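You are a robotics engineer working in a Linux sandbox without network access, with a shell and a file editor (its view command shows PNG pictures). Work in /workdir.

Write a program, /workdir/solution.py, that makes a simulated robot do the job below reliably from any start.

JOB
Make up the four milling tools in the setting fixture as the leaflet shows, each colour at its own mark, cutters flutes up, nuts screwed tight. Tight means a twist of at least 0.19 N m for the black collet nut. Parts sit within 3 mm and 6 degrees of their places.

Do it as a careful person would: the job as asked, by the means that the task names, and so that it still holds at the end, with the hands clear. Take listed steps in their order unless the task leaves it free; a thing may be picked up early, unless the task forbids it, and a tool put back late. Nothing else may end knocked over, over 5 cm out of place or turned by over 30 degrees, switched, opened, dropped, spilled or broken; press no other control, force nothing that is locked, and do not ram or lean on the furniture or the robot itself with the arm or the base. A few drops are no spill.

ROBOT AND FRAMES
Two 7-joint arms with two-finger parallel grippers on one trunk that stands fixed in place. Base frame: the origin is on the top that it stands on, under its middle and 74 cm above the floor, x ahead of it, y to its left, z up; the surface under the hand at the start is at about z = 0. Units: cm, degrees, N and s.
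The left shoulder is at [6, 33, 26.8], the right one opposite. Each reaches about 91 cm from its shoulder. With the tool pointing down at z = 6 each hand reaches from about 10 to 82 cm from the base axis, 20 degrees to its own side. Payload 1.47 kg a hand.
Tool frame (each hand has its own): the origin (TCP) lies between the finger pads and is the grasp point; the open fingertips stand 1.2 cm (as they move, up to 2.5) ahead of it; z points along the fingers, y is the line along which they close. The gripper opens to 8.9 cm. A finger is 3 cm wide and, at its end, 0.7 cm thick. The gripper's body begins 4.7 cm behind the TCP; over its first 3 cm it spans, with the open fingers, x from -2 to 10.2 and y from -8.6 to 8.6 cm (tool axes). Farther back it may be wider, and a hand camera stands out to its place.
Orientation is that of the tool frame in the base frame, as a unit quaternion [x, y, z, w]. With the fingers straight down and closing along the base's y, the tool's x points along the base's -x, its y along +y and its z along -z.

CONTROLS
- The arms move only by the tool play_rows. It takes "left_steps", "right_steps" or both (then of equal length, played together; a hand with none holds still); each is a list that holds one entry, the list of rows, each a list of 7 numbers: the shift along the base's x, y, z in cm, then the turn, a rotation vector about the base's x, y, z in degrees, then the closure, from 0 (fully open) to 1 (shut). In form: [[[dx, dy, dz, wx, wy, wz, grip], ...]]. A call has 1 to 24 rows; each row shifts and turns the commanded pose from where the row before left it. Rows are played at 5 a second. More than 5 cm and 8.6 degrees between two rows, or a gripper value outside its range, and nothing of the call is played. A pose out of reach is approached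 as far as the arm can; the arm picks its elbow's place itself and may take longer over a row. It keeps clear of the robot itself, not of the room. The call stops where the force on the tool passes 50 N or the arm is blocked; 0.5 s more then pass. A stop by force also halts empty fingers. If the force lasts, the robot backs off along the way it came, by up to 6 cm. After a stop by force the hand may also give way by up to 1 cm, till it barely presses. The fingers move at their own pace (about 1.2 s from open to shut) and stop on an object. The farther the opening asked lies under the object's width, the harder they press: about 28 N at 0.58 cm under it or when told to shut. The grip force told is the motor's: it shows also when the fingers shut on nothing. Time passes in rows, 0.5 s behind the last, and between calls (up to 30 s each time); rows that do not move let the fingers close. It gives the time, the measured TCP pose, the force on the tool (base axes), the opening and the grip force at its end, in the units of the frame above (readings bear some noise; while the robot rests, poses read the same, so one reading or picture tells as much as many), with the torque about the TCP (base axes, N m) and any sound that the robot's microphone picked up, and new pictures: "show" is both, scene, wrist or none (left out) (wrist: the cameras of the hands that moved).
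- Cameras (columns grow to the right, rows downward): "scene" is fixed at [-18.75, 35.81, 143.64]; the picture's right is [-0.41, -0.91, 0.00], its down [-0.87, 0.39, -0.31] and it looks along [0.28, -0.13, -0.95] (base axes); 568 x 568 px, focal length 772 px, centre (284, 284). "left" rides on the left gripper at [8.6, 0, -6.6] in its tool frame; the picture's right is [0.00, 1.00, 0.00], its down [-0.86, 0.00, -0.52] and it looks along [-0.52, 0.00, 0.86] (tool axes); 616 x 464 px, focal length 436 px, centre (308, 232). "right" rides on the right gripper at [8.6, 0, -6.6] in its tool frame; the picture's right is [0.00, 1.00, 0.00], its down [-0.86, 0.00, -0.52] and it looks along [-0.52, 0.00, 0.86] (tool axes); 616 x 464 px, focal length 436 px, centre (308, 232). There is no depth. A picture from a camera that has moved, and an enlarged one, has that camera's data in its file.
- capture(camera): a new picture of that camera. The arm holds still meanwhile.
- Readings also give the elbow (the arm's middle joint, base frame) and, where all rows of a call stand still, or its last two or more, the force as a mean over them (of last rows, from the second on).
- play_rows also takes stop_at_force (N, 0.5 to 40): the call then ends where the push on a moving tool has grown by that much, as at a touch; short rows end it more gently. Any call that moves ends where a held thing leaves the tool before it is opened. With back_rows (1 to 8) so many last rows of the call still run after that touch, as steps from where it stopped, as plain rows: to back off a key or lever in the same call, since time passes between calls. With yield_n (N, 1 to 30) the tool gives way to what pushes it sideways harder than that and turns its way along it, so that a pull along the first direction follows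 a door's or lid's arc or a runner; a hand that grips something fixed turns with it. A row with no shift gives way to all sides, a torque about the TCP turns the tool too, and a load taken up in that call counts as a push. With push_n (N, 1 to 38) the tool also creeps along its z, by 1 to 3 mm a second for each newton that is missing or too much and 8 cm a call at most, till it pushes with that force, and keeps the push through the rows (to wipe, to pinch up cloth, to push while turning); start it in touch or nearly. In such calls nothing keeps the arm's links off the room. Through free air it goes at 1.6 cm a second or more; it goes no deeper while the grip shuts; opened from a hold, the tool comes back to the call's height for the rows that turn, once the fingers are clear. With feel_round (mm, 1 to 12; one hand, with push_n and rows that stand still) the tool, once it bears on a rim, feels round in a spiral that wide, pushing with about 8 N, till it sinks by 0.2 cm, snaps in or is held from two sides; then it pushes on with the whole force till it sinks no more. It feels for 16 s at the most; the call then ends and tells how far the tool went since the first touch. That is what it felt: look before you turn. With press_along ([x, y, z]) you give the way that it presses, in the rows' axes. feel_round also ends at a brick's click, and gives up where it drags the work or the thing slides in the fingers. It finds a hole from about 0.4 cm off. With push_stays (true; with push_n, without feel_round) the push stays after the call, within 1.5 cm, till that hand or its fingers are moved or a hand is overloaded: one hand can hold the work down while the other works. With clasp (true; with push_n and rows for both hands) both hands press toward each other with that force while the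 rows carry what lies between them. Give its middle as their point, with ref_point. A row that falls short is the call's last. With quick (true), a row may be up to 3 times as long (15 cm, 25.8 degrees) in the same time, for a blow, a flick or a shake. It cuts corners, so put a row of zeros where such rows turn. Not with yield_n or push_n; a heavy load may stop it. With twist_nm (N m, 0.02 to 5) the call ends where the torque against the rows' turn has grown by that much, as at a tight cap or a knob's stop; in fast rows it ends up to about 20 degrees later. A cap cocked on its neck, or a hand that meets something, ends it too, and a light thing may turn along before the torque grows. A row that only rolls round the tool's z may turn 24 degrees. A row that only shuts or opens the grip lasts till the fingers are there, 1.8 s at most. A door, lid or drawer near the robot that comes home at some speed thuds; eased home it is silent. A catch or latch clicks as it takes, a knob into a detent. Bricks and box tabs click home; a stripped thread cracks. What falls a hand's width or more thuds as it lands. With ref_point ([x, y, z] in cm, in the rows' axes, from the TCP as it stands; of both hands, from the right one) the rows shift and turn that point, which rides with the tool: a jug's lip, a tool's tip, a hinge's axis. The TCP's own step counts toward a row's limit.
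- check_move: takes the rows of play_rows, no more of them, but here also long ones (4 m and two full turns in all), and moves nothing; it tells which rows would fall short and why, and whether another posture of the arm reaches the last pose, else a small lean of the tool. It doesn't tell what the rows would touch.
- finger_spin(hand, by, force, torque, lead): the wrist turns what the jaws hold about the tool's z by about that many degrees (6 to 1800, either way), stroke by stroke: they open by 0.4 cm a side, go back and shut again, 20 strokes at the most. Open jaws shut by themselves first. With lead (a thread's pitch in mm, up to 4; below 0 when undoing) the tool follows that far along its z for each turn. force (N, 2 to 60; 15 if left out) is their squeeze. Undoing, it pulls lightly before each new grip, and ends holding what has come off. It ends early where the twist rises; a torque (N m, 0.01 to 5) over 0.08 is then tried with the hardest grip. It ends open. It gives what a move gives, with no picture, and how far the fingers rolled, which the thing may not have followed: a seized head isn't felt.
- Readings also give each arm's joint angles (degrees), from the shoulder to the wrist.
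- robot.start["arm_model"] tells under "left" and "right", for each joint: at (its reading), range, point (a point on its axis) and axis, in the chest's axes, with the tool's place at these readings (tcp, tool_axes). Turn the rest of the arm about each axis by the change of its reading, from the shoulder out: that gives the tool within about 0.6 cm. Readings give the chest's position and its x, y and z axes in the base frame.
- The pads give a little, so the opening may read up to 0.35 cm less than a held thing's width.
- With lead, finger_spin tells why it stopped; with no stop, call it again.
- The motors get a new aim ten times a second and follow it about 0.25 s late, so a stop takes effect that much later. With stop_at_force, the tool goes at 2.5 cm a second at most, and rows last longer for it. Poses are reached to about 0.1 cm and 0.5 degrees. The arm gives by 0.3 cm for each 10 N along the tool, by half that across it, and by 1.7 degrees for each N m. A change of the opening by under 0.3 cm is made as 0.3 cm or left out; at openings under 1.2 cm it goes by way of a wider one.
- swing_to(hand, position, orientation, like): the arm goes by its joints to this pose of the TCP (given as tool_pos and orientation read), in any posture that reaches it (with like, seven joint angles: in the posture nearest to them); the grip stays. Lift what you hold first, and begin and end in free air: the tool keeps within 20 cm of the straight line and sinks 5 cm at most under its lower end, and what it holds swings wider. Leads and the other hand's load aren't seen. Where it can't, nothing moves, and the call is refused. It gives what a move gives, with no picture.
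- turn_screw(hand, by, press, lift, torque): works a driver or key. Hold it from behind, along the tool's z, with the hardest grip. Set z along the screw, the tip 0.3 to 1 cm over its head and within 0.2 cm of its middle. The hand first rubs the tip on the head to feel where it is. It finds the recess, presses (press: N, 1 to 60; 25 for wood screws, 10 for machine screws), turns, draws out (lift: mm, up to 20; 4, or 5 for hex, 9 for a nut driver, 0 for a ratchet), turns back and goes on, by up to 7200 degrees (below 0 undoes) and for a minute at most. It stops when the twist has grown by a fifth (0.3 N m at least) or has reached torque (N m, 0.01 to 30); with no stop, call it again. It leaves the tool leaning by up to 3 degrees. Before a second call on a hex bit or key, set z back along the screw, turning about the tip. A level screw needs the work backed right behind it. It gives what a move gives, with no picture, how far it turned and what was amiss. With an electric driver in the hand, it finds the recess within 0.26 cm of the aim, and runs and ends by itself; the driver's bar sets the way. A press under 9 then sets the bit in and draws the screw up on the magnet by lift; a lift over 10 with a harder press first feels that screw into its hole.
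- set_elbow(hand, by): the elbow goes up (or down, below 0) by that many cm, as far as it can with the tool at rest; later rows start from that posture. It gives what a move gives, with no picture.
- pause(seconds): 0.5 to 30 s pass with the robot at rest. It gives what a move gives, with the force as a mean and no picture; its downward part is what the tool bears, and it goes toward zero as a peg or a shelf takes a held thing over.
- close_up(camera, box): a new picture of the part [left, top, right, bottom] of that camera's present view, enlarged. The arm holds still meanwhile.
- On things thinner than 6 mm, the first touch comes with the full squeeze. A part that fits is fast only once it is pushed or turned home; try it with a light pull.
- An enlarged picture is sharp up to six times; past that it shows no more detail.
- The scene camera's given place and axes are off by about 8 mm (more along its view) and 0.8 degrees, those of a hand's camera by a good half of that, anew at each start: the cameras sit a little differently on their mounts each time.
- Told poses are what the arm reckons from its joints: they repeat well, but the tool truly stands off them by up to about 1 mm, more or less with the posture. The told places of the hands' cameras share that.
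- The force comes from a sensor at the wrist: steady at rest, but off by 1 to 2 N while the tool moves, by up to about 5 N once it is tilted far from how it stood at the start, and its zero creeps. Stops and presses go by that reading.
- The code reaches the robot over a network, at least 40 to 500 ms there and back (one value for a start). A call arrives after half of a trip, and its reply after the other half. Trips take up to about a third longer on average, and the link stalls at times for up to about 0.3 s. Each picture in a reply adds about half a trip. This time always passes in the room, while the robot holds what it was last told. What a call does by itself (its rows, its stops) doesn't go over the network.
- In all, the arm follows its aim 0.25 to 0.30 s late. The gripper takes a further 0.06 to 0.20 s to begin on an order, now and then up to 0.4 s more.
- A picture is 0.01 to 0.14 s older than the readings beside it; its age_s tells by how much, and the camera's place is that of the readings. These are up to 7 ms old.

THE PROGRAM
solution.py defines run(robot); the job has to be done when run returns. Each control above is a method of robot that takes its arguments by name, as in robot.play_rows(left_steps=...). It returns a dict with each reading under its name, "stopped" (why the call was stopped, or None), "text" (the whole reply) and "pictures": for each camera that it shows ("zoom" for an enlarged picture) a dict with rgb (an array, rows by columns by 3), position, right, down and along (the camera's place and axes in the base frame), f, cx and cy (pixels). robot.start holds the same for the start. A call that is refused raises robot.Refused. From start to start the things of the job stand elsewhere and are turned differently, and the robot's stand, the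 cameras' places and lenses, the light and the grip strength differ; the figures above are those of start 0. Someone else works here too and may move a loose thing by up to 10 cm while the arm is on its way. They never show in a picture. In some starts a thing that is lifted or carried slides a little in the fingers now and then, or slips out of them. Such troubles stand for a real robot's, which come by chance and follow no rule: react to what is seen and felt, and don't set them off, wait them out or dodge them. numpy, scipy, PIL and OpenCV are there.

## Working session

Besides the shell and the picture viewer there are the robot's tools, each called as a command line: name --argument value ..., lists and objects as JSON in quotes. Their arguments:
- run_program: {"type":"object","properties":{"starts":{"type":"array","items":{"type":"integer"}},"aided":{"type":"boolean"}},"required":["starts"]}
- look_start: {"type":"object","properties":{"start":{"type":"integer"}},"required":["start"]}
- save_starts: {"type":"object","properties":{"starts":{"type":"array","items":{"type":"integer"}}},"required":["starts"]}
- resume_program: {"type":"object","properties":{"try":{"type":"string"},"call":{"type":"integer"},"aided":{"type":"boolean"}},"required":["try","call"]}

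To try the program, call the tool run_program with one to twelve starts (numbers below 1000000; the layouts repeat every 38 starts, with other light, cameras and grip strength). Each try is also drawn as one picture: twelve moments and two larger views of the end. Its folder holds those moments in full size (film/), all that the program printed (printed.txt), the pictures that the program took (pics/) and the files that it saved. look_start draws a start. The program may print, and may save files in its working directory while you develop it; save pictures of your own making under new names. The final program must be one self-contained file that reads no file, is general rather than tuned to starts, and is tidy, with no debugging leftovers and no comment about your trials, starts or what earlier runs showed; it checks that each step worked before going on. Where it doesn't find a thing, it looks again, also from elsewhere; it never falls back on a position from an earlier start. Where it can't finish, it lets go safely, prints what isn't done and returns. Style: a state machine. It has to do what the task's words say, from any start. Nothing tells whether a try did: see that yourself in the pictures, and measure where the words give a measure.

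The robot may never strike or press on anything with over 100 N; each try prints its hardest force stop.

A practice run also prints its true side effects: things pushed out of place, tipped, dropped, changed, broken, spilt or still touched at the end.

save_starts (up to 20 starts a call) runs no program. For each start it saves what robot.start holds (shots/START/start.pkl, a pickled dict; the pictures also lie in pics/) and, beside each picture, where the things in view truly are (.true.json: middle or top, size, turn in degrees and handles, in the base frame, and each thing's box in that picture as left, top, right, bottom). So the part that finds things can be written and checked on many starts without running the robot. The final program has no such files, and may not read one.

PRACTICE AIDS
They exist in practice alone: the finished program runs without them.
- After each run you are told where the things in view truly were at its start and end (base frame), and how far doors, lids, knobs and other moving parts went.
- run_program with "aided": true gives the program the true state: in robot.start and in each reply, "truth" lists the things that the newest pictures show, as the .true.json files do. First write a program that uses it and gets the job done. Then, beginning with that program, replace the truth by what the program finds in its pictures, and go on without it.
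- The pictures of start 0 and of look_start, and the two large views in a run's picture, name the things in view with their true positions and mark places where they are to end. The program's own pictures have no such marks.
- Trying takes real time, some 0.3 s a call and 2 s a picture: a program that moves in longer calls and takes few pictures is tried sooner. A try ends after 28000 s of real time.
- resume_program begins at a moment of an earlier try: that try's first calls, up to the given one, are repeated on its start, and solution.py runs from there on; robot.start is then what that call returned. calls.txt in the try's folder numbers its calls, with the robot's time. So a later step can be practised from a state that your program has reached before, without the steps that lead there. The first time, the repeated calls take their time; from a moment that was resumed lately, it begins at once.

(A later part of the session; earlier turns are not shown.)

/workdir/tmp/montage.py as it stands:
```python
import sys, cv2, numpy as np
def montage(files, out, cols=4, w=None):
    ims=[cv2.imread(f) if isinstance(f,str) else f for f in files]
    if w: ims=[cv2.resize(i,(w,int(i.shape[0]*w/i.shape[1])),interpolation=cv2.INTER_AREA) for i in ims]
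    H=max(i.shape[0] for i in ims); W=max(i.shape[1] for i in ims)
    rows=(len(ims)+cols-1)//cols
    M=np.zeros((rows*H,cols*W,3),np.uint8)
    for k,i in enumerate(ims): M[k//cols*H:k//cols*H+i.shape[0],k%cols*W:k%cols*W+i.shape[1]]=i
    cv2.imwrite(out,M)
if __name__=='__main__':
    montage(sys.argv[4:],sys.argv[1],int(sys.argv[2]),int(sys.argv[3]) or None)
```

View /workdir/tmp/m.jpg

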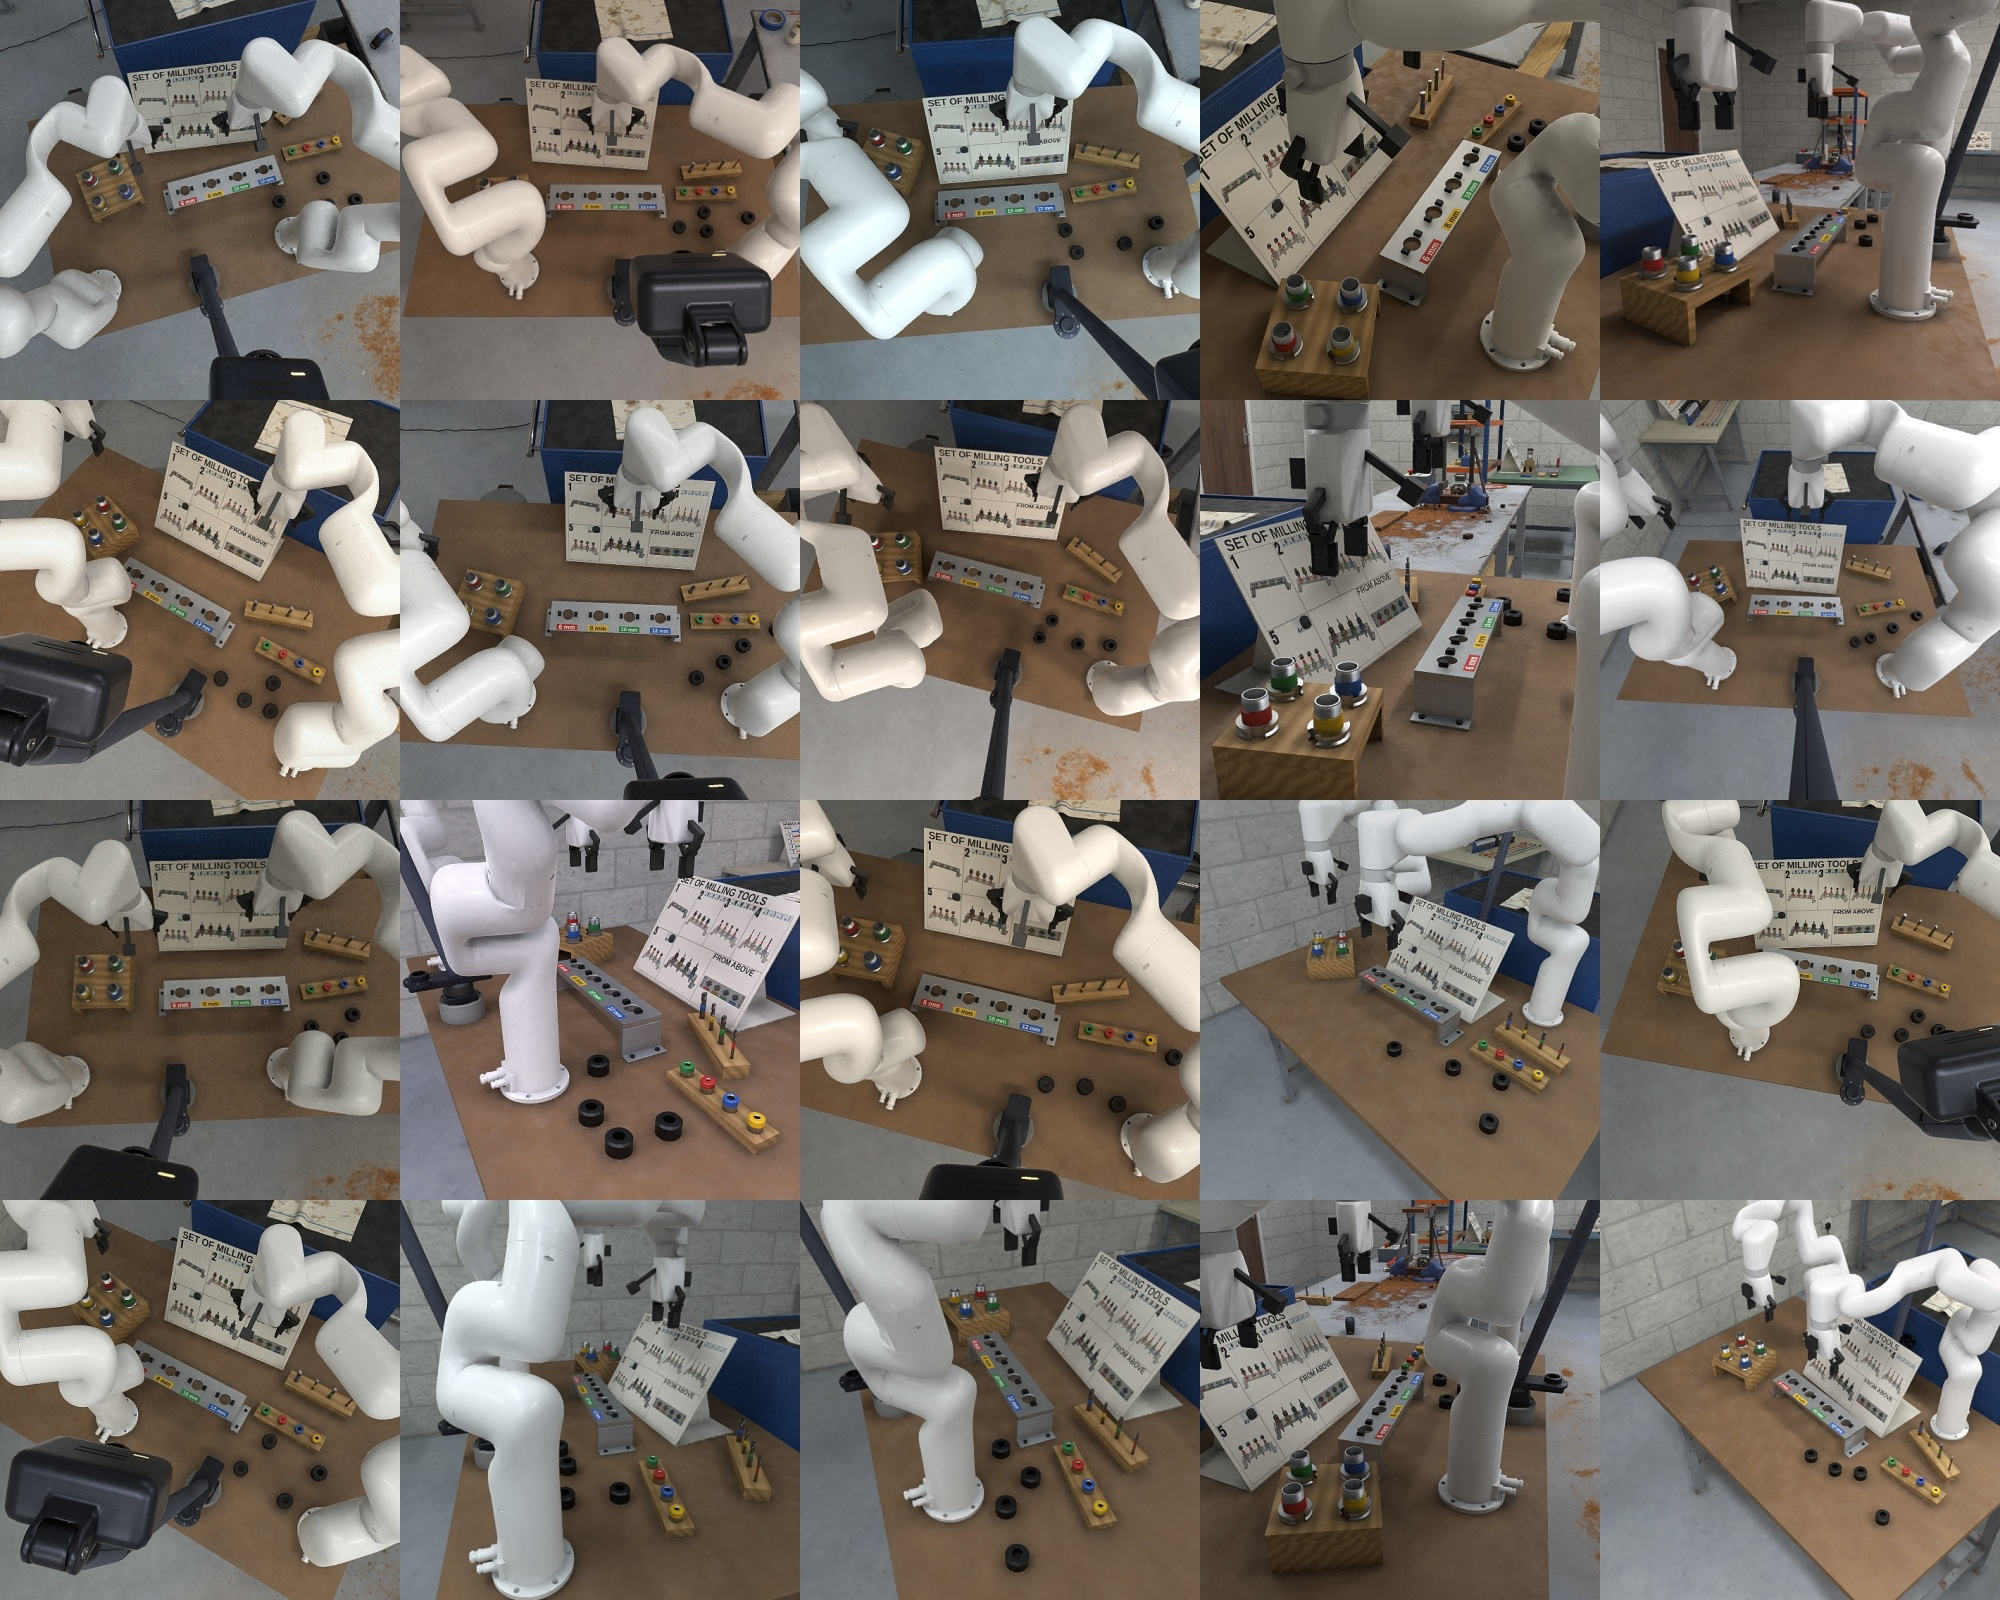

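```bash
cd /workdir; cat > tmp/lib0.py <<'E'
import numpy as np, cv2, pickle, json
from scipy.spatial.transform import Rotation as Rot
DOWN=Rot.from_quat([0,1,0,0])
def ori(yaw,pitch=0):
    return Rot.from_euler('z',yaw,degrees=True)*Rot.from_euler('y',pitch,degrees=True)*DOWN
class Arm:
    def __init__(s,R,name): s.R=R; s.n=name; s.g=0.0
    @property
    def pos(s): return np.array(s.R.last[s.n+'_tool_pos'])
    @property
    def rot(s): return Rot.from_quat(s.R.last[s.n+'_orientation'])
    def rows(s,rows,**k):
        r=s.R.r.play_rows(**{s.n+'_steps':[[list(map(float,x)) for x in rows]]},**k); s.R.last=r
        s.rep(); return r
    def rep(s):
        r=s.R.last
        print(' ',s.n,'t',r['time_s'],r[s.n+'_tool_pos'],'F',r[s.n+'_force'],'T',r[s.n+'_ft_torque'],'w',r[s.n+'_width'],r[s.n+'_gripper_force'],'j',r[s.n+'_joint angles'],r['stopped'] or '',{k:v for k,v in r.items() if k not in s.R.r.start})
    def goto(s,p,rot=None,g=None,step=4.5,**k):
        if g is not None: s.g=g
        d=np.array(p,float)-s.pos
        w=np.zeros(3) if rot is None else (rot*s.rot.inv()).as_rotvec(degrees=True)
        n=int(max(1,np.ceil(np.linalg.norm(d)/step),np.ceil(np.linalg.norm(w)/8)))
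        rows=[list(d/n)+list(w/n)+[s.g]]*n
        for i in range(0,n,24):
            r=s.rows(rows[i:i+24],**k)
            if r['stopped']: break
        return r
    def grip(s,g):
        s.g=g; return s.rows([[0]*6+[g]])
    def look(s,target,dist,yaw,pitch):
        R=ori(yaw,pitch)
        al=R.apply([-0.517,0,0.856]); c=np.array(target)-al*dist
        return s.goto(c-R.apply([8.6,0,-6.6]),R)
class Rob:
    def __init__(s,r): s.r=r; s.last=r.start; s.L=Arm(s,'left'); s.Rr=Arm(s,'right')
def proj(pic,p):
    d=np.array(p)-pic['position']; z=d@pic['along']
    return np.array([pic['cx']+pic['f']*(d@pic['right'])/z,pic['cy']+pic['f']*(d@pic['down'])/z]),z
def zoom(robot,cam,pic,p,rad):
    (u,v),z=proj(pic,p); h=rad*pic['f']/z
    H,W=pic['rgb'].shape[:2]
    box=[int(max(0,u-h)),int(max(0,v-h)),int(min(W,u+h)),int(min(H,v+h))]
    r=robot.close_up(camera=cam,box=box)
    z=r['pictures']['zoom']
    print('zoom',box,z['rgb'].shape,z['f'],z['cx'],z['cy'],z['along'],pic['along'])
    return r
E
cat tmp/lib0.py > solution.py; cat >> solution.py <<'E'
def run(robot):
    R=Rob(robot); L,Rr=R.L,R.Rr
    print(robot.start['truth'])
    Rr.goto([32,-22,30]); 
    L.goto([20,30,32])
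    L.look([52,19,14],42,0,-25)
    r=robot.capture(camera='left'); print(r['text']); print(r.get('truth')); p=r['pictures']['left']
    for box in ([100,80,310,240],[300,80,510,240],[100,220,310,380],[300,220,510,380]):
        r=robot.close_up(camera='left',box=box); print(r['text'])
    L.look([33,18,7],34,0,20)
    p=robot.capture(camera='left')['pictures']['left']
    zoom(robot,'left',p,[33,22,7],6)
    L.look([27.5,49.5,10],28,0,0)
    p=robot.capture(camera='left')['pictures']['left']
    zoom(robot,'left',p,[25,43.8,10.5],4)
    zoom(robot,'left',p,[21.7,52.2,10.5],4)
    Rr.look([38,-24,4],30,0,0)
    p=robot.capture(camera='right')['pictures']['right']
    zoom(robot,'right',p,[33,-25,3],5)
    zoom(robot,'right',p,[41,-17.5,6],5)
    Rr.look([20,-12,2],30,0,20)
    p=robot.capture(camera='right')['pictures']['right']
    zoom(robot,'right',p,[22,-14.3,2],3.5)
E
```

```text
(no output)
```

run_program --starts '[0]' --aided true

```text
start 0: the program ran to its end; ended at 14 s after 22 calls; force stops 0; side effects: none; picture: runs/004_start0/film.png
truly, at the start (base frame, cm): red tool holder middle [30.1, 55.5, 6.8], turned -43.0 degrees; red collet middle [33.1, -22.3, 2.3], turned -92.0 degrees; red milling cutter middle [44.6, -30.8, 4.8], turned -76.0 degrees; yellow tool holder middle [21.7, 52.2, 6.8], turned -108.0 degrees; yellow collet middle [32.8, -33.1, 2.3], turned -92.0 degrees; yellow milling cutter middle [42.0, -20.3, 4.8], turned -76.0 degrees; green tool holder middle [33.4, 47.1, 6.8], turned 2.0 degrees; green collet middle [33.3, -16.9, 2.3], turned -92.0 degrees; green milling cutter middle [43.3, -25.5, 4.8], turned -76.0 degrees; blue tool holder middle [25.0, 43.8, 6.8], turned -58.0 degrees; blue collet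 middle [32.9, -27.7, 2.3], turned -92.0 degrees; blue milling cutter middle [40.7, -15.1, 4.8], turned -76.0 degrees; black collet nut middle [17.3, -1.0, 1.3], turned 100.0 degrees; black collet nut middle [14.1, -10.2, 1.3], turned 103.0 degrees; black collet nut middle [22.0, -14.3, 1.3], turned 121.0 degrees; black collet nut middle [17.0, -28.8, 1.3], turned 58.0 degrees
truly, at the end (base frame, cm): red tool holder middle [30.1, 55.5, 6.8], turned -43.0 degrees; red collet middle [33.1, -22.3, 2.3], turned -92.0 degrees; yellow tool holder middle [21.7, 52.2, 6.8], turned -108.0 degrees; yellow collet middle [32.8, -33.1, 2.3], turned -92.0 degrees; yellow milling cutter middle [42.0, -20.3, 4.8], turned -76.0 degrees; green tool holder middle [33.4, 47.1, 6.8], turned 2.0 degrees; green collet middle [33.3, -16.9, 2.3], turned -92.0 degrees; blue tool holder middle [25.0, 43.8, 6.8], turned -58.0 degrees; blue milling cutter middle [40.7, -15.1, 4.8], turned -76.0 degrees; black collet nut middle [17.3, -1.0, 1.3], turned 100.0 degrees; black collet nut middle [14.1, -10.2, 1.3], turned 103.0 degrees; black collet nut middle [22.0, -14.3, 1.3], turned 121.0 degrees; black collet nut middle [17.0, -28.8, 1.3], turned 58.0 degrees; holder stand middle [27.6, 49.6, 3.9], turned -68.0 degrees; collet block middle [33.0, -25.0, 0.9], turned -92.0 degrees; cutter block middle [42.6, -22.9, 1.4], turned -76.0 degrees
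.9, -27.7, 2.3], 'size': [2.5, 2.5, 3.4], 'yaw': -92.0, 'tilt': 0, 'foot_top_z': [0.6, 4.0]}, {'name': 'blue milling cutter', 'centre': [40.7, -15.1, 4.8], 'size': [1.2, 1.2, 8.0], 'yaw': -76.0, 'tilt': 0, 'foot_top_z': [0.8, 8.8]}, {'name': 'black collet nut', 'centre': [17.3, -1.0, 1.3], 'size': [4.2, 4.2, 2.6], 'yaw': 100.0, 'tilt': 0, 'foot_top_z': [0.0, 2.6]}, {'name': 'black collet nut', 'centre': [14.1, -10.2, 1.3], 'size': [4.2, 4.2, 2.6], 'yaw': 103.0, 'tilt': 0, 'foot_top_z': [0.0, 2.6]}, {'name': 'black collet nut', 'centre': [22.0, -14.3, 1.3], 'size': [4.2, 4.2, 2.6], 'yaw': 121.0, 'tilt': 0, 'foot_top_z': [0.0, 2.6]}, {'name': 'black collet nut', 'centre': [17.0, -28.8, 1.3], 'size': [4.2, 4.2, 2.6], 'yaw': 58.0, 'tilt': 0, 'foot_top_z': [0.0, 2.6]}]
2.90 times; it has an f, cx and cy of its own
2.90 times; it has an f, cx and cy of its own
2.90 times; it has an f, cx and cy of its own
2.90 times; it has an f, cx and cy of its own
  left t 8.0 [32.31, 18.01, 31.27] F [0.0, 0.0, -0.2] T [-0.02, 0.01, 0.02] w 8.88 0.2 j [-65.5, -54.4, 55.9, 116.5, 36.7, 117.5, 161.2]  {"left joints allow a turn about the tool's z of": [360.0, -50.0]}
zoom [282, 154, 436, 307] (464, 616, 3) 1321.4 153.3 236.5 [ 0.1955 -0.0023 -0.9807] [ 0.1952 -0.0021 -0.9808]
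  left t 10.4 [21.54, 49.49, 27.32] F [0.2, 0.0, -0.1] T [0.02, 0.03, -0.01] w 8.88 0.0 j [-68.7, -54.0, 14.6, 149.3, 12.1, 84.2, 119.0]  {"left joints allow a turn about the tool's z of": [360.0, -130.0]}
zoom [147, 135, 280, 267] (464, 616, 3) 1531.6 640.2 341.0 [ 0.5175  0.0013 -0.8557] [ 5.178e-01 -3.000e-04 -8.555e-01]
zoom [285, 79, 427, 221] (464, 616, 3) 1423.7 151.2 499.9 [ 0.5171  0.0022 -0.8559] [ 5.178e-01 -3.000e-04 -8.555e-01]
  right t 11.7 [31.12, -23.96, 23.09] F [-0.1, 0.2, 0.1] T [-0.03, 0.0, 0.0] w 8.88 0.0 j [34.0, -42.9, -11.8, 151.6, -8.5, 71.0, -151.9]  {"right joints allow a turn about the tool's z of": [350.0, -90.0]}
zoom [216, 83, 370, 237] (464, 616, 3) 1312.8 353.2 448.9 [ 5.160e-01 -4.000e-04 -8.566e-01] [ 5.155e-01 -3.000e-04 -8.569e-01]
zoom [330, 214, 476, 360] (464, 616, 3) 1384.7 6.1 57.2 [ 5.163e-01 -6.000e-04 -8.564e-01] [ 5.155e-01 -3.000e-04 -8.569e-01]
  right t 13.6 [20.08, -12.05, 22.28] F [0.4, 0.3, -0.3] T [-0.03, 0.07, 0.03] w 8.88 0.1 j [46.7, -32.0, -2.7, 146.2, 12.6, 80.4, -139.1]  {"right joints allow a turn about the tool's z of": [360.0, -120.0]}
zoom [225, 211, 325, 311] (464, 616, 3) 2021.7 461.1 97.4 [ 0.1938  0.0026 -0.981 ] [ 0.1942  0.0019 -0.9809]
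```

```bash
cd /workdir/runs/004_start0; ls . pics; cat calls.txt | cut -c1-200; cut -c1-300 printed.txt | head -20; cd pics; python3 /workdir/tmp/montage.py /workdir/tmp/m.jpg 3 0 $(ls *.png | grep -v ^000 | head -6);  python3 /workdir/tmp/montage.py /workdir/tmp/m2.jpg 3 0 $(ls *.png | grep -v ^000 | tail -n +7)
```

```text
.:
calls.txt
film
film.png
pics
printed.txt
solution.py

pics:
000_left.json
000_left.png
000_right.json
000_right.png
000_scene.json
000_scene.png
005_left.json
005_left.png
006_zoom.json
006_zoom.png
007_zoom.json
007_zoom.png
008_zoom.json
008_zoom.png
009_zoom.json
009_zoom.png
011_left.json
011_left.png
012_zoom.json
012_zoom.png
014_left.json
014_left.png
015_zoom.json
015_zoom.png
016_zoom.json
016_zoom.png
019_right.json
019_right.png
020_zoom.json
020_zoom.png
021_zoom.json
021_zoom.png
023_right.json
023_right.png
024_zoom.json
024_zoom.png
1 2.1 s play_rows
2 4.3 s play_rows
3 5.7 s play_rows
4 5.7 s capture
5 5.9 s close_up
6 6.0 s close_up
7 6.1 s close_up
8 6.2 s close_up
9 8.0 s play_rows
10 8.1 s capture
11 8.2 s close_up
12 10.4 s play_rows
13 10.5 s capture
14 10.6 s close_up
15 10.7 s close_up
16 11.7 s play_rows
17 11.8 s capture
18 11.9 s close_up
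19 12.0 s close_up
20 13.6 s play_rows
21 13.6 s capture
22 13.8 s close_up
[{'name': 'red tool holder', 'centre': [30.1, 55.5, 6.8], 'size': [4.7, 5.0, 12.0], 'yaw': -43.0, 'tilt': 0, 'foot_top_z': [0.8, 12.8]}, {'name': 'red collet', 'centre': [33.1, -22.3, 2.3], 'size': [2.5, 2.5, 3.4], 'yaw': -92.0, 'tilt': 0, 'foot_top_z': [0.6, 4.0]}, {'name': 'red milling cutter', 'c
  right t 2.1 [32.01, -21.98, 30.0] F [0.1, 0.0, 0.0] T [0.0, 0.01, 0.0] w 8.88 0.1 j [35.4, -39.7, -9.1, 138.8, -5.9, 80.6, -150.5]  {"right joints allow a turn about the tool's z of": [350.0, -110.0]}
  left t 4.3 [20.05, 30.02, 31.95] F [0.1, 0.1, 0.1] T [-0.02, 0.02, 0.01] w 8.88 0.0 j [-42.1, -77.7, 19.1, 145.5, 19.8, 110.2, 149.2]  {"left joints allow a turn about the tool's z of": [360.0, -20.0]}
  left t 5.7 [27.66, 18.98, 35.03] F [-0.4, -0.2, 0.1] T [0.05, -0.07, 0.01] w 8.88 0.0 j [-41.9, -92.1, 28.9, 143.5, 44.4, 100.0, 161.6]  {"left joints allow a turn about the tool's z of": [360.0, 0.0]}
taken
[{'name': 'red tool holder', 'centre': [30.1, 55.5, 6.8], 'size': [4.7, 5.0, 12.0], 'yaw': -43.0, 'tilt': 0, 'foot_top_z': [0.8, 12.8]}, {'name': 'red collet', 'centre': [33.1, -22.3, 2.3], 'size': [2.5, 2.5, 3.4], 'yaw': -92.0, 'tilt': 0, 'foot_top_z': [0.6, 4.0]}, {'name': 'red milling cutter', 'c
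2.90 times; it has an f, cx and cy of its own
2.90 times; it has an f, cx and cy of its own
2.90 times; it has an f, cx and cy of its own
2.90 times; it has an f, cx and cy of its own
  left t 8.0 [32.31, 18.01, 31.27] F [0.0, 0.0, -0.2] T [-0.02, 0.01, 0.02] w 8.88 0.2 j [-65.5, -54.4, 55.9, 116.5, 36.7, 117.5, 161.2]  {"left joints allow a turn about the tool's z of": [360.0, -50.0]}
zoom [282, 154, 436, 307] (464, 616, 3) 1321.4 153.3 236.5 [ 0.1955 -0.0023 -0.9807] [ 0.1952 -0.0021 -0.9808]
  left t 10.4 [21.54, 49.49, 27.32] F [0.2, 0.0, -0.1] T [0.02, 0.03, -0.01] w 8.88 0.0 j [-68.7, -54.0, 14.6, 149.3, 12.1, 84.2, 119.0]  {"left joints allow a turn about the tool's z of": [360.0, -130.0]}
zoom [147, 135, 280, 267] (464, 616, 3) 1531.6 640.2 341.0 [ 0.5175  0.0013 -0.8557] [ 5.178e-01 -3.000e-04 -8.555e-01]
zoom [285, 79, 427, 221] (464, 616, 3) 1423.7 151.2 499.9 [ 0.5171  0.0022 -0.8559] [ 5.178e-01 -3.000e-04 -8.555e-01]
  right t 11.7 [31.12, -23.96, 23.09] F [-0.1, 0.2, 0.1] T [-0.03, 0.0, 0.0] w 8.88 0.0 j [34.0, -42.9, -11.8, 151.6, -8.5, 71.0, -151.9]  {"right joints allow a turn about the tool's z of": [350.0, -90.0]}
zoom [216, 83, 370, 237] (464, 616, 3) 1312.8 353.2 448.9 [ 5.160e-01 -4.000e-04 -8.566e-01] [ 5.155e-01 -3.000e-04 -8.569e-01]
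zoom [330, 214, 476, 360] (464, 616, 3) 1384.7 6.1 57.2 [ 5.163e-01 -6.000e-04 -8.564e-01] [ 5.155e-01 -3.000e-04 -8.569e-01]
  right t 13.6 [20.08, -12.05, 22.28] F [0.4, 0.3, -0.3] T [-0.03, 0.07, 0.03] w 8.88 0.1 j [46.7, -32.0, -2.7, 146.2, 12.6, 80.4, -139.1]  {"right joints allow a turn about the tool's z of": [360.0, -120.0]}
zoom [225, 211, 325, 311] (464, 616, 3) 2021.7 461.1 97.4 [ 0.1938  0.0026 -0.981 ] [ 0.1942  0.0019 -0.9809]
```

View /workdir/tmp/m.jpg

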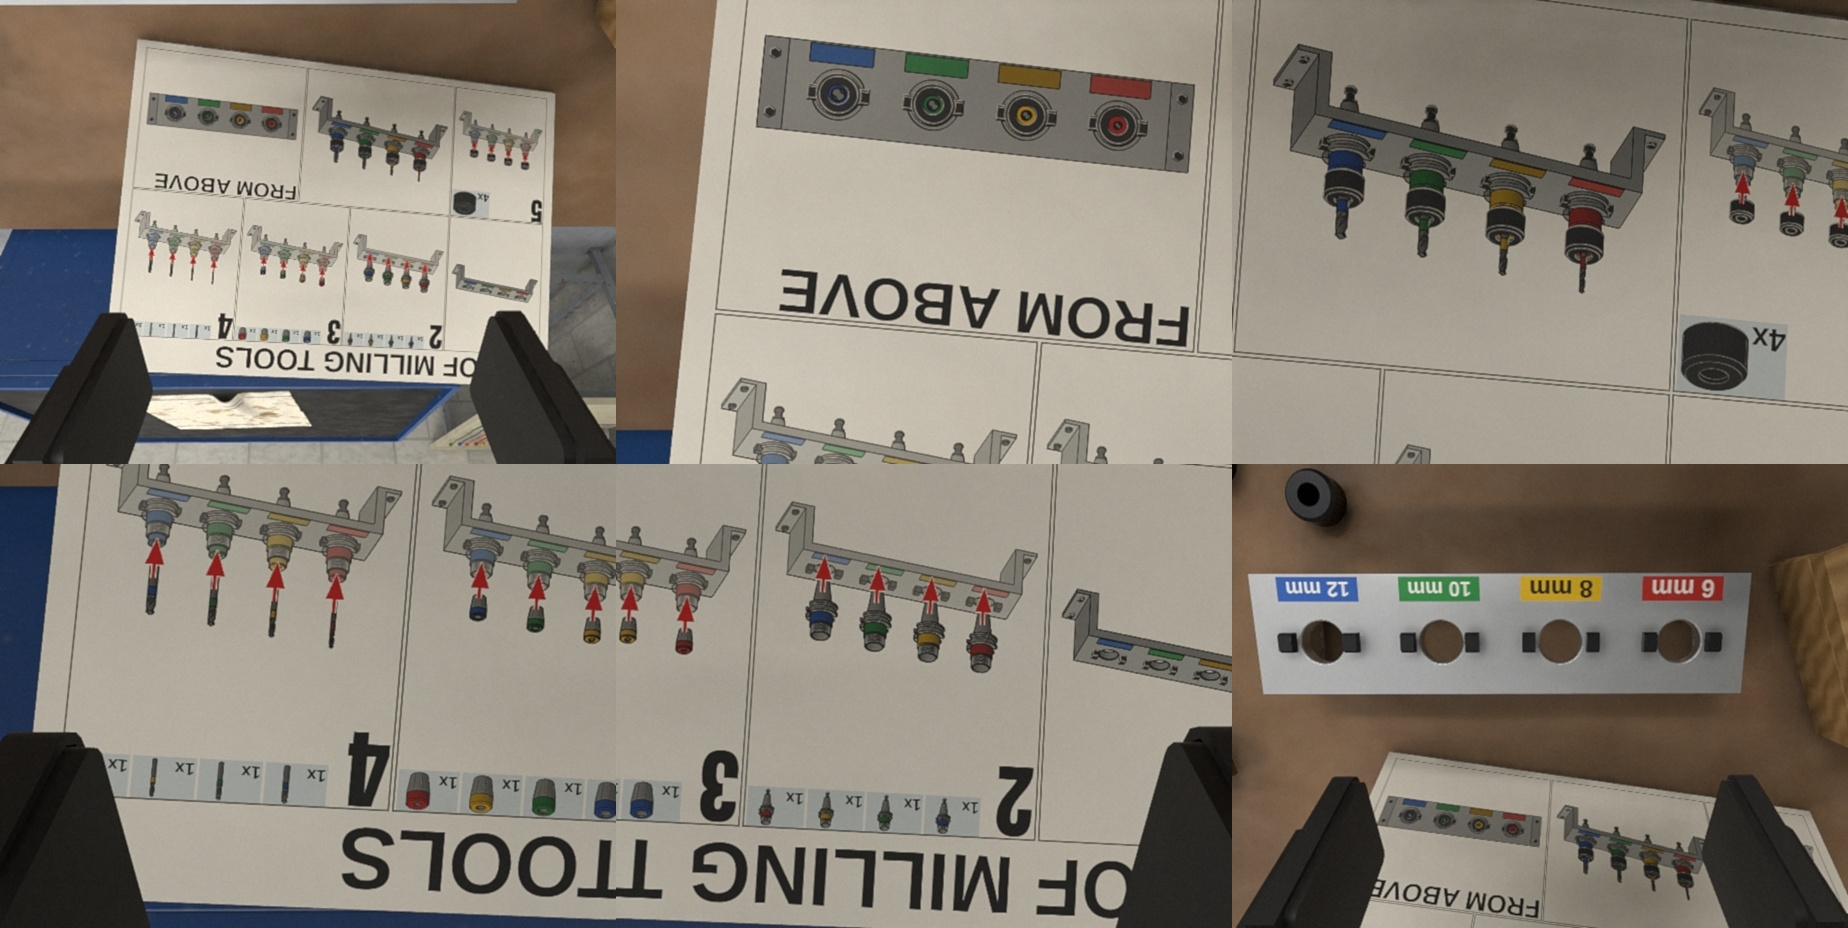

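View /workdir/tmp/m2.jpg

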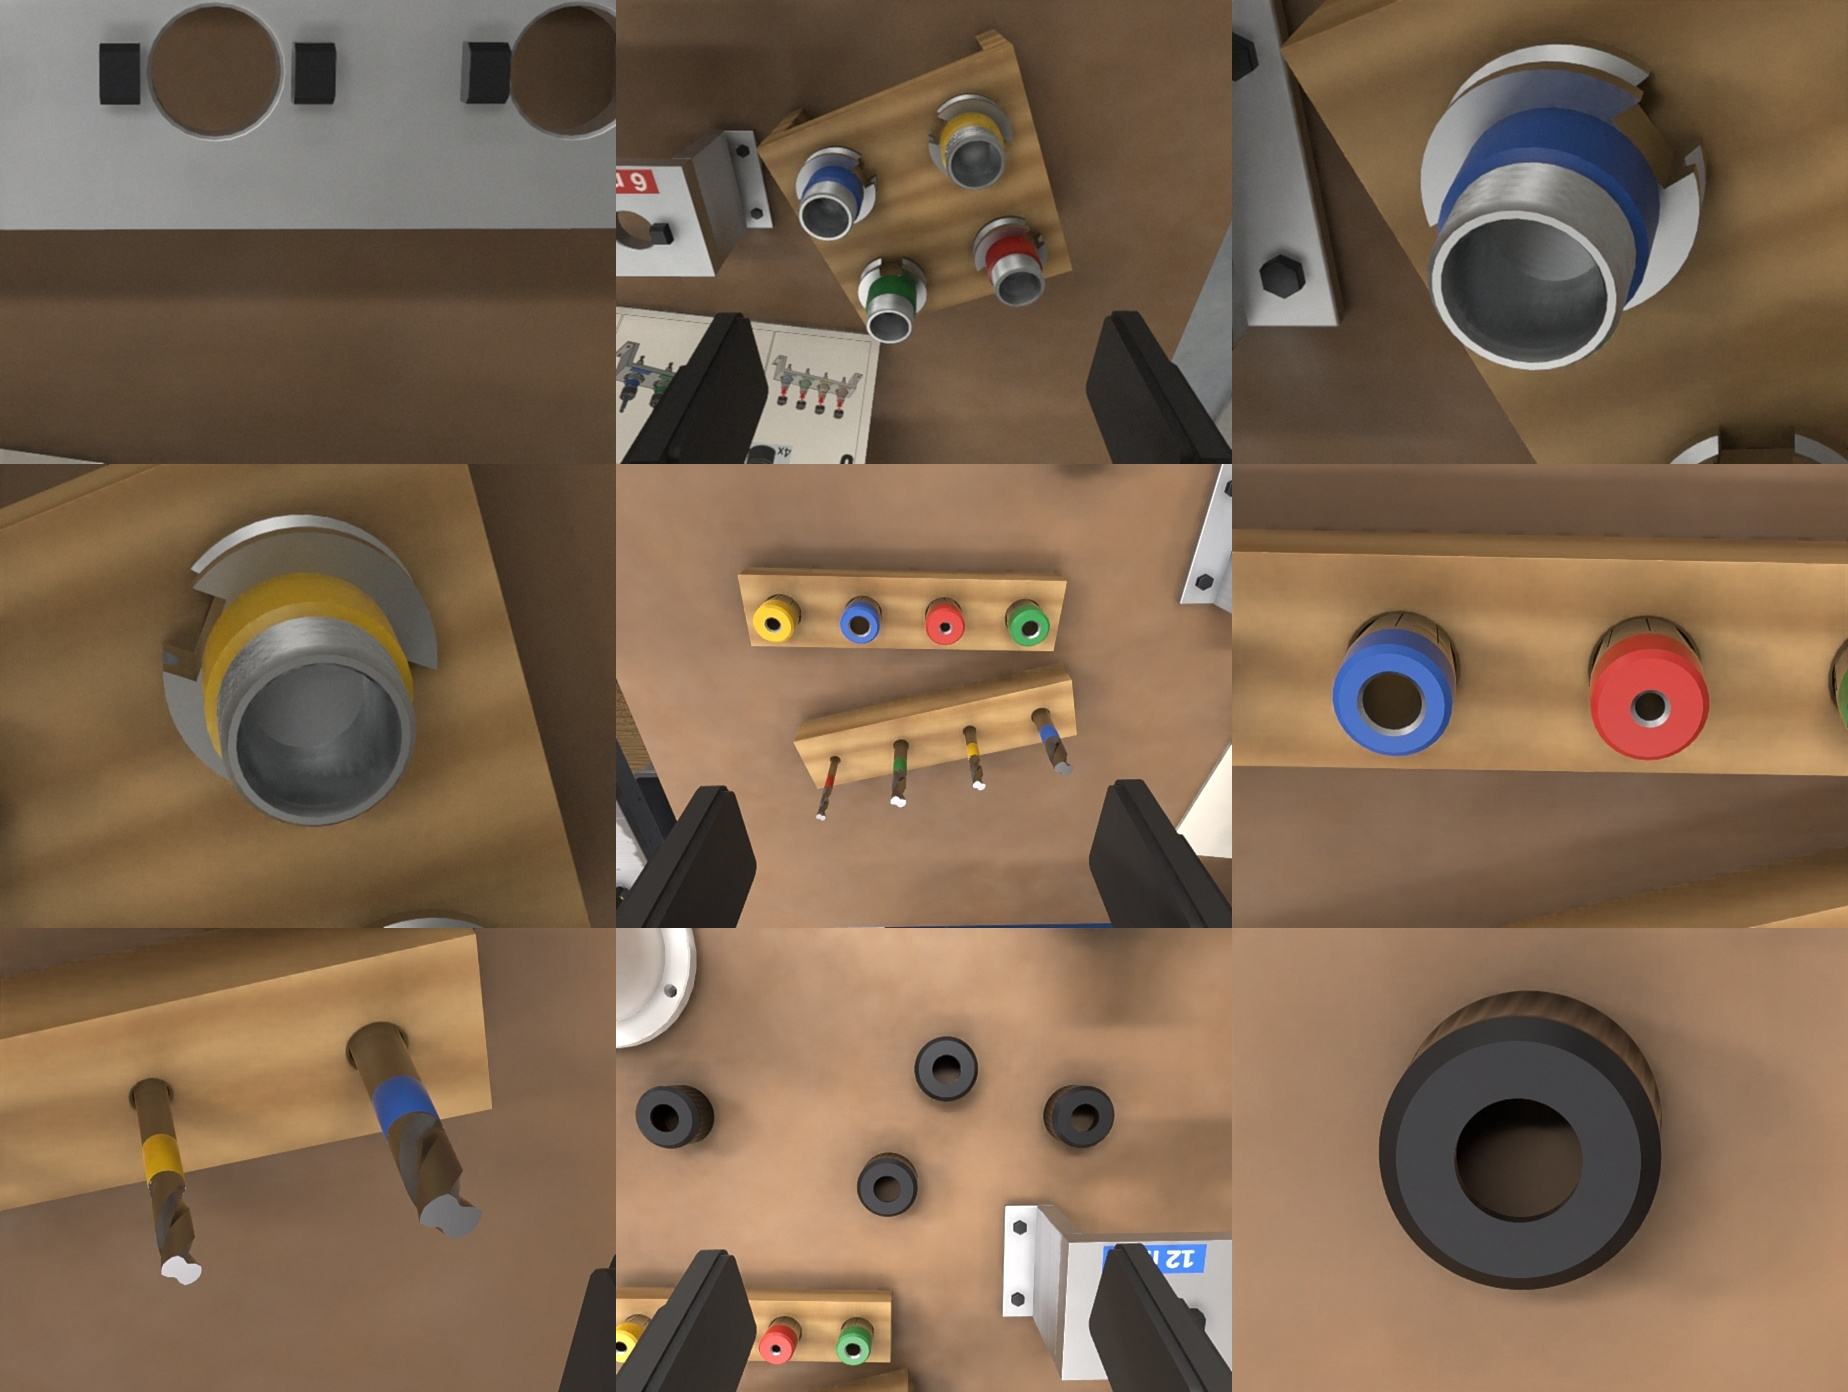

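```bash
cd /workdir; cat > tmp/u.py <<'E'
import numpy as np, cv2, json, pickle, glob
def load(path):
    path=path.replace('.png','')
    d=json.load(open(path+'.json'))
    d={k:(np.array(v,float) if isinstance(v,list) else v) for k,v in d.items()}
    d['rgb']=cv2.imread(path+'.png')[:,:,::-1].copy()
    return d
def back(p,uv,z):
    uv=np.atleast_2d(uv).astype(float)
    r=p['along']+((uv[:,0]-p['cx'])/p['f'])[:,None]*p['right']+((uv[:,1]-p['cy'])/p['f'])[:,None]*p['down']
    return p['position']+r*((z-p['position'][2])/r[:,2])[:,None]
def proj(p,X):
    d=np.asarray(X)-p['position']; z=d@p['along']
    return np.stack([p['cx']+p['f']*(d@p['right'])/z,p['cy']+p['f']*(d@p['down'])/z],-1)
def ortho(p,z,x0,x1,y0,y1,res):
    xs=np.arange(x1,x0,-res); ys=np.arange(y1,y0,-res)
    X,Y=np.meshgrid(xs,ys,indexing='ij')
    uv=proj(p,np.stack([X,Y,np.full_like(X,z)],-1)).astype(np.float32)-0.5
    return cv2.remap(p['rgb'],uv[...,0],uv[...,1],cv2.INTER_LINEAR),xs,ys
E
cd tmp; python3 - <<'E'
from u import *
p=load('/workdir/runs/004_start0/pics/011_left')
for z in (7,7.8,8.5):
    print(back(p,[[90,177],[208,177],[327,177],[446,177],[16,110],[520,109],[30,230],[508,229],[450,125],[409,113],[493,136]],z).round(2)[:,:2].tolist())
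# fixture position from labels in scene pictures
out={}
for s in range(38):
    d=pickle.load(open(f'/workdir/shots/{s}/start.pkl','rb'))['pictures']['scene']
    im,xs,ys=ortho(d,7.8,15,50,-45,50,0.2)
    hsv=cv2.cvtColor(im,cv2.COLOR_RGB2HSV); h,sa,v=[hsv[...,i].astype(int) for i in range(3)]
    M={'r':((h<6)|(h>170))&(sa>110),'y':(h>17)&(h<30)&(sa>170),'g':(h>50)&(h<85)&(sa>80),'b':(h>98)&(h<120)&(sa>100)}
    o=[]
    for k,m in M.items():
        m=cv2.morphologyEx((m&(v>50)).astype(np.uint8),cv2.MORPH_CLOSE,np.ones((5,5)))
        n,l,st,c=cv2.connectedComponentsWithStats(m)
        for i in range(1,n):
            if 24<st[i,2]<36 and 5<st[i,3]<16: o.append((k,round(50-c[i,1]*.2,1),round(50-c[i,0]*.2,1)))
    print(s,[(a,float(b),float(c)) for a,b,c in o]); out[s]=o
pickle.dump(out,open('labels.pkl','wb'))
E
```

```text
[[28.84, 1.3], [28.82, 10.33], [28.8, 19.42], [28.79, 28.5], [23.9, -3.72], [23.77, 33.66], [32.98, -3.8], [32.81, 33.59], [24.93, 28.55], [24.07, 25.46], [25.72, 31.82]]
[[28.78, 1.71], [28.76, 10.52], [28.75, 19.39], [28.73, 28.25], [23.96, -3.2], [23.83, 33.28], [32.82, -3.28], [32.66, 33.22], [24.96, 28.3], [24.12, 25.28], [25.74, 31.5]]
[[28.73, 2.06], [28.71, 10.68], [28.7, 19.36], [28.68, 28.03], [24.01, -2.75], [23.89, 32.96], [32.68, -2.82], [32.53, 32.9], [25.0, 28.08], [24.17, 25.13], [25.76, 31.21]]
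0 [('y', 24.1, 18.5), ('g', 24.3, 9.3), ('b', 24.2, 0.5)]
1 [('r', 23.6, 29.6), ('y', 23.5, 20.4), ('g', 23.3, 11.4), ('b', 23.3, 2.2)]
2 [('g', 24.5, 10.1), ('b', 24.6, 0.9)]
3 [('r', 26.1, 6.8), ('y', 26.0, -2.5), ('g', 26.1, -11.9), ('b', 26.1, -21.0)]
4 [('b', 23.4, 0.4)]
5 [('r', 25.0, 17.0), ('y', 25.0, 8.2), ('g', 25.0, -0.9), ('b', 25.1, -9.5)]
6 [('r', 24.2, 20.9), ('y', 24.1, 11.6), ('g', 24.1, 2.4), ('b', 24.1, -6.7)]
7 [('r', 26.2, 8.5), ('y', 26.1, -0.8), ('g', 26.1, -10.0), ('b', 26.1, -19.4)]
8 [('g', 25.2, -8.5), ('b', 25.0, -17.7)]
9 [('g', 25.5, 9.9), ('b', 25.4, 0.9)]
10 [('r', 42.6, -11.5), ('y', 42.5, -2.9), ('g', 42.3, 5.8), ('b', 42.1, 14.4)]
11 [('r', 49.4, 38.1), ('r', 27.2, 9.2), ('y', 27.0, 0.2), ('g', 27.0, -9.0), ('b', 26.9, -18.1)]
12 [('r', 25.9, 29.1), ('y', 25.8, 20.1), ('g', 25.8, 11.1), ('b', 25.7, 2.1)]
13 [('r', 23.2, -2.3)]
14 [('r', 27.6, 28.9), ('y', 27.4, 20.0), ('g', 27.4, 10.9), ('b', 27.2, 1.6)]
15 [('b', 24.8, 2.2)]
16 [('r', 26.4, -2.3), ('y', 26.3, -11.6), ('g', 26.5, -20.9), ('b', 26.5, -29.9)]
17 [('r', 25.9, 17.4), ('y', 25.8, 7.8), ('g', 26.1, -1.1), ('b', 26.0, -10.4)]
18 [('r', 25.3, 18.7), ('y', 25.2, 9.4), ('g', 25.3, 0.3), ('b', 25.3, -8.7)]
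19 [('r', 25.3, 28.2)]
20 [('r', 23.7, -1.4), ('y', 23.5, -10.2), ('g', 23.4, -19.2), ('b', 23.3, -28.0)]
21 [('r', 23.7, 19.5), ('y', 23.6, 10.5), ('g', 23.9, 1.4), ('b', 24.1, -7.3)]
22 [('r', 25.0, 29.0), ('y', 25.0, 19.5), ('g', 25.2, 10.4), ('b', 25.4, 1.3)]
23 [('r', 24.2, 30.0), ('y', 24.1, 21.3), ('g', 23.9, 12.6), ('b', 23.9, 3.9)]
24 [('r', 24.5, 28.7), ('g', 49.1, 38.0)]
25 [('y', 19.5, 25.3), ('g', 19.6, 16.4), ('b', 19.7, 7.6)]
26 [('r', 24.7, 19.1), ('y', 24.7, 10.0), ('g', 24.9, 1.2), ('b', 24.9, -7.8)]
27 [('r', 25.4, 28.8), ('y', 25.4, 19.6), ('g', 25.5, 10.6), ('b', 25.6, 1.2)]
28 [('r', 25.6, 8.8), ('g', 25.7, -9.8), ('b', 25.8, -18.5)]
29 [('r', 25.4, 17.7), ('g', 25.3, -0.8), ('b', 25.3, -9.9)]
30 [('r', 25.6, -2.2), ('y', 25.5, -11.8), ('g', 25.5, -20.6), ('b', 25.6, -30.3)]
31 [('r', 25.0, -5.2), ('g', 25.0, -22.5), ('b', 24.9, -31.0)]
32 [('r', 25.0, 27.2), ('y', 25.0, 18.3), ('g', 24.8, 9.4), ('b', 24.6, 0.4)]
33 [('r', 39.6, -14.0), ('y', 39.9, -4.6), ('g', 39.8, 4.8), ('b', 39.9, 14.2)]
34 [('g', 25.2, 12.3), ('b', 25.2, 3.6)]
35 [('y', 21.7, 23.1), ('g', 21.6, 14.1), ('b', 21.6, 5.1)]
36 [('g', 24.5, 11.3), ('b', 24.5, 2.3)]
37 [('r', 25.2, 7.0), ('y', 25.2, -2.0), ('g', 25.2, -10.9), ('b', 25.2, -19.5)]
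```

```bash
cd /workdir; cat > tmp/lib0.py <<'E'
import numpy as np, cv2, pickle, json, time
from scipy.spatial.transform import Rotation as Rot
def ori(psi,pitch=0):
    return Rot.from_euler('z',psi,degrees=True)*Rot.from_euler('x',180,degrees=True)*Rot.from_euler('y',pitch,degrees=True)
def wrap(a): return (a+180)%360-180
class Arm:
    def __init__(s,R,name):
        s.R=R; s.n=name; s.g=0.0; s.base=np.array([6,33. if name=='left' else -33]); s.sg=1 if name=='left' else -1
    @property
    def pos(s): return np.array(s.R.last[s.n+'_tool_pos'])
    @property
    def rot(s): return Rot.from_quat(s.R.last[s.n+'_orientation'])
    @property
    def j(s): return np.array(s.R.last[s.n+'_joint angles'])
    def rows(s,rows,**k):
        r=s.R.r.play_rows(**{s.n+'_steps':[[list(map(float,x)) for x in rows]]},**k); s.R.last=r
        s.rep(); return r
    def call(s,name,**k):
        r=getattr(s.R.r,name)(**k); s.R.last=r; print(name,k); s.rep(); return r
    def rep(s):
        r=s.R.last
        print(' ',s.n[0],'t',r['time_s'],r[s.n+'_tool_pos'],'F',r[s.n+'_force'],'T',r[s.n+'_ft_torque'],'w',r[s.n+'_width'],r[s.n+'_gripper_force'],'j',[int(x) for x in r[s.n+'_joint angles']],r['stopped'] or '',{k:v for k,v in r.items() if k not in s.R.keys and 'allow' not in k} or '')
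    def psi_pitch(s):
        M=s.rot.as_matrix(); psi=np.degrees(np.arctan2(M[0,1],-M[1,1]))
        Z=ori(psi).inv().apply(M[:,2]); return psi,np.degrees(np.arctan2(Z[0],Z[2]))
    def polar(s,p):
        d=np.array(p[:2])-s.base; return np.hypot(*d),np.degrees(np.arctan2(d[1],d[0]))
    def path(s,poses,**k):
        rows=[]; p,q=s.pos,s.rot
        for P,Q in poses:
            d=P-p; w=(Q*q.inv()).as_rotvec(degrees=True)
            n=int(max(1,np.ceil(np.linalg.norm(d)/4.9),np.ceil(np.linalg.norm(w)/8.5)))
            rows+=[list(d/n)+list(w/n)+[s.g]]*n; p,q=P,Q
        for i in range(0,len(rows),24):
            r=s.rows(rows[i:i+24],**k)
            if r['stopped']: break
        return r
    def arc(s,p,psi,pitch=0,**k):
        r0,a0=s.polar(s.pos); r1,a1=s.polar(p); ps,pi=s.psi_pitch()
        g=s.sg*s.j[6]; rel0=g+wrap(ps-a0-g); rel1=wrap(psi-a1)
        A=np.array([r0,a0,s.pos[2],rel0,pi]); B=np.array([r1,a1,p[2],rel1,pitch]); D=B-A
        n=int(np.ceil(max(1,np.sqrt(D[0]**2+D[2]**2+(np.radians(D[1])*max(r0,r1))**2)/4.8,np.hypot(D[1]+D[3],D[4])/8.4)))
        poses=[]
        for t in np.arange(1,n+1)/n:
            r,a,z,rel,pi=A+D*t
            poses.append((np.r_[s.base+r*np.array([np.cos(np.radians(a)),np.sin(np.radians(a))]),z],ori(a+rel,pi)))
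        return s.path(poses,**k)
    def goto(s,p,rot=None,g=None,step=4.5,**k):
        if g is not None: s.g=g
        d=np.array(p,float)-s.pos
        w=np.zeros(3) if rot is None else (rot*s.rot.inv()).as_rotvec(degrees=True)
        n=int(max(1,np.ceil(np.linalg.norm(d)/step),np.ceil(np.linalg.norm(w)/8)))
        rows=[list(d/n)+list(w/n)+[s.g]]*n
        for i in range(0,n,24):
            r=s.rows(rows[i:i+24],**k)
            if r['stopped']: break
        return r
    def z(s,z,**k): return s.goto([*s.pos[:2],z],**k)
    def grip(s,g):
        s.g=g; return s.rows([[0]*6+[g]])
    def width(s,w): return s.grip(1-w/8.9)
    def look(s,target,dist,psi,pitch=0):
        R=ori(psi,pitch)
        al=R.apply([-0.517,0,0.856]); c=np.array(target)-al*dist
        return s.arc(c-R.apply([8.6,0,-6.6]),psi,pitch)
    def cap(s,tag=''):
        r=s.R.r.capture(camera=s.n); s.pic=r['pictures'][s.n]; s.R.log(tag,s,s.pic,r); return s.pic
    def zoom(s,p,rad,tag=''):
        pic=s.pic
        (u,v),z=proj(pic,p); h=rad*pic['f']/z
        H,W=pic['rgb'].shape[:2]
        box=[int(max(0,u-h)),int(max(0,v-h)),int(min(W,u+h)),int(min(H,v+h))]
        r=s.R.r.close_up(camera=s.n,box=box)
        z=r['pictures']['zoom']; s.R.log(tag,s,z,r); return z
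class Rob:
    def __init__(s,r):
        s.r=r; s.last=r.start; s.L=Arm(s,'left'); s.Rr=Arm(s,'right'); s.data=[]
        s.keys={'stopped','text','time_s','chest position','chest axes','pictures','truth'}|{a+b for a in ('left_','right_') for b in ('tool_pos','orientation','force','ft_torque','width','gripper_force','joint angles','elbow')}
    def log(s,tag,arm,pic,r):
        s.data.append(dict(pic,tag=tag,arm=arm.n,tcp=arm.pos,quat=arm.rot.as_quat(),j=arm.j,width=s.last[arm.n+'_width'],truth=r.get('truth')))
        s.truth=r.get('truth')
    def save(s): pickle.dump(s.data,open('data.pkl','wb'))
    def tr(s,*names):
        for t in s.truth or []:
            if all(n in t['name'] for n in names): print('   TRUTH',t['name'],t['centre'],t['yaw'],t['tilt'],t['foot_top_z'])
def proj(pic,p):
    d=np.array(p)-pic['position']; z=d@pic['along']
    return np.array([pic['cx']+pic['f']*(d@pic['right'])/z,pic['cy']+pic['f']*(d@pic['down'])/z]),z
def run(robot):
    R=Rob(robot)
    try: main(R,R.L,R.Rr,robot)
    finally: R.save()
E
cat tmp/lib0.py > solution.py; cat >> solution.py <<'E'
def main(R,L,Rr,robot):
    t0=time.time()
    Rr.arc([30,-50,34],-30)
    C=[28.8,15,7.2]
    for tgt,d,psi,pi in [(C,36,0,15),(C,40,90,10),(C,40,-90,10),(C,34,-180,25),([28.8,24,7.2],22,-90,0),([28.8,6,7.2],22,0,0)]:
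        L.look(tgt,d,psi,pi); print(time.time()-t0); L.cap('fix'); print(time.time()-t0)
    L.zoom([28.8,1.5,7.2],3.2,'fixz')
    print({k:v for k,v in robot.capture(camera='left').items() if k!='pictures' and k!='truth'})
    L.z(30); L.arc([30,50,34],30)
    for tgt,d,psi,pi in [(C,36,0,15),(C,40,90,10),(C,40,-90,10),(C,34,180,25),([28.8,24,7.2],22,90,0),([28.8,6,7.2],22,0,0)]:
        Rr.look(tgt,d,psi,pi); Rr.cap('fix')
    Rr.zoom([28.8,1.5,7.2],3.2,'fixz')
    for w in (6,4.2,2.5,1.0,0):
        Rr.width(w); Rr.cap('fing')
    Rr.grip(0)
    Rr.z(30); Rr.arc([30,-33,20],0)
    for rr,az in [(20,0),(17,0),(14,0),(11.5,20)]:
        p=np.r_[Rr.base+rr*np.array([np.cos(np.radians(az)),np.sin(np.radians(az))]),20]
        d=p-Rr.pos
        print(rr,robot.check_move(right_steps=[[[*map(float,d),0,0,0,0],[0,0,-8,0,0,0,0],[0,0,-9.5,0,0,0,0]]]))
    print(time.time()-t0)
E
```

```text
(no output)
```

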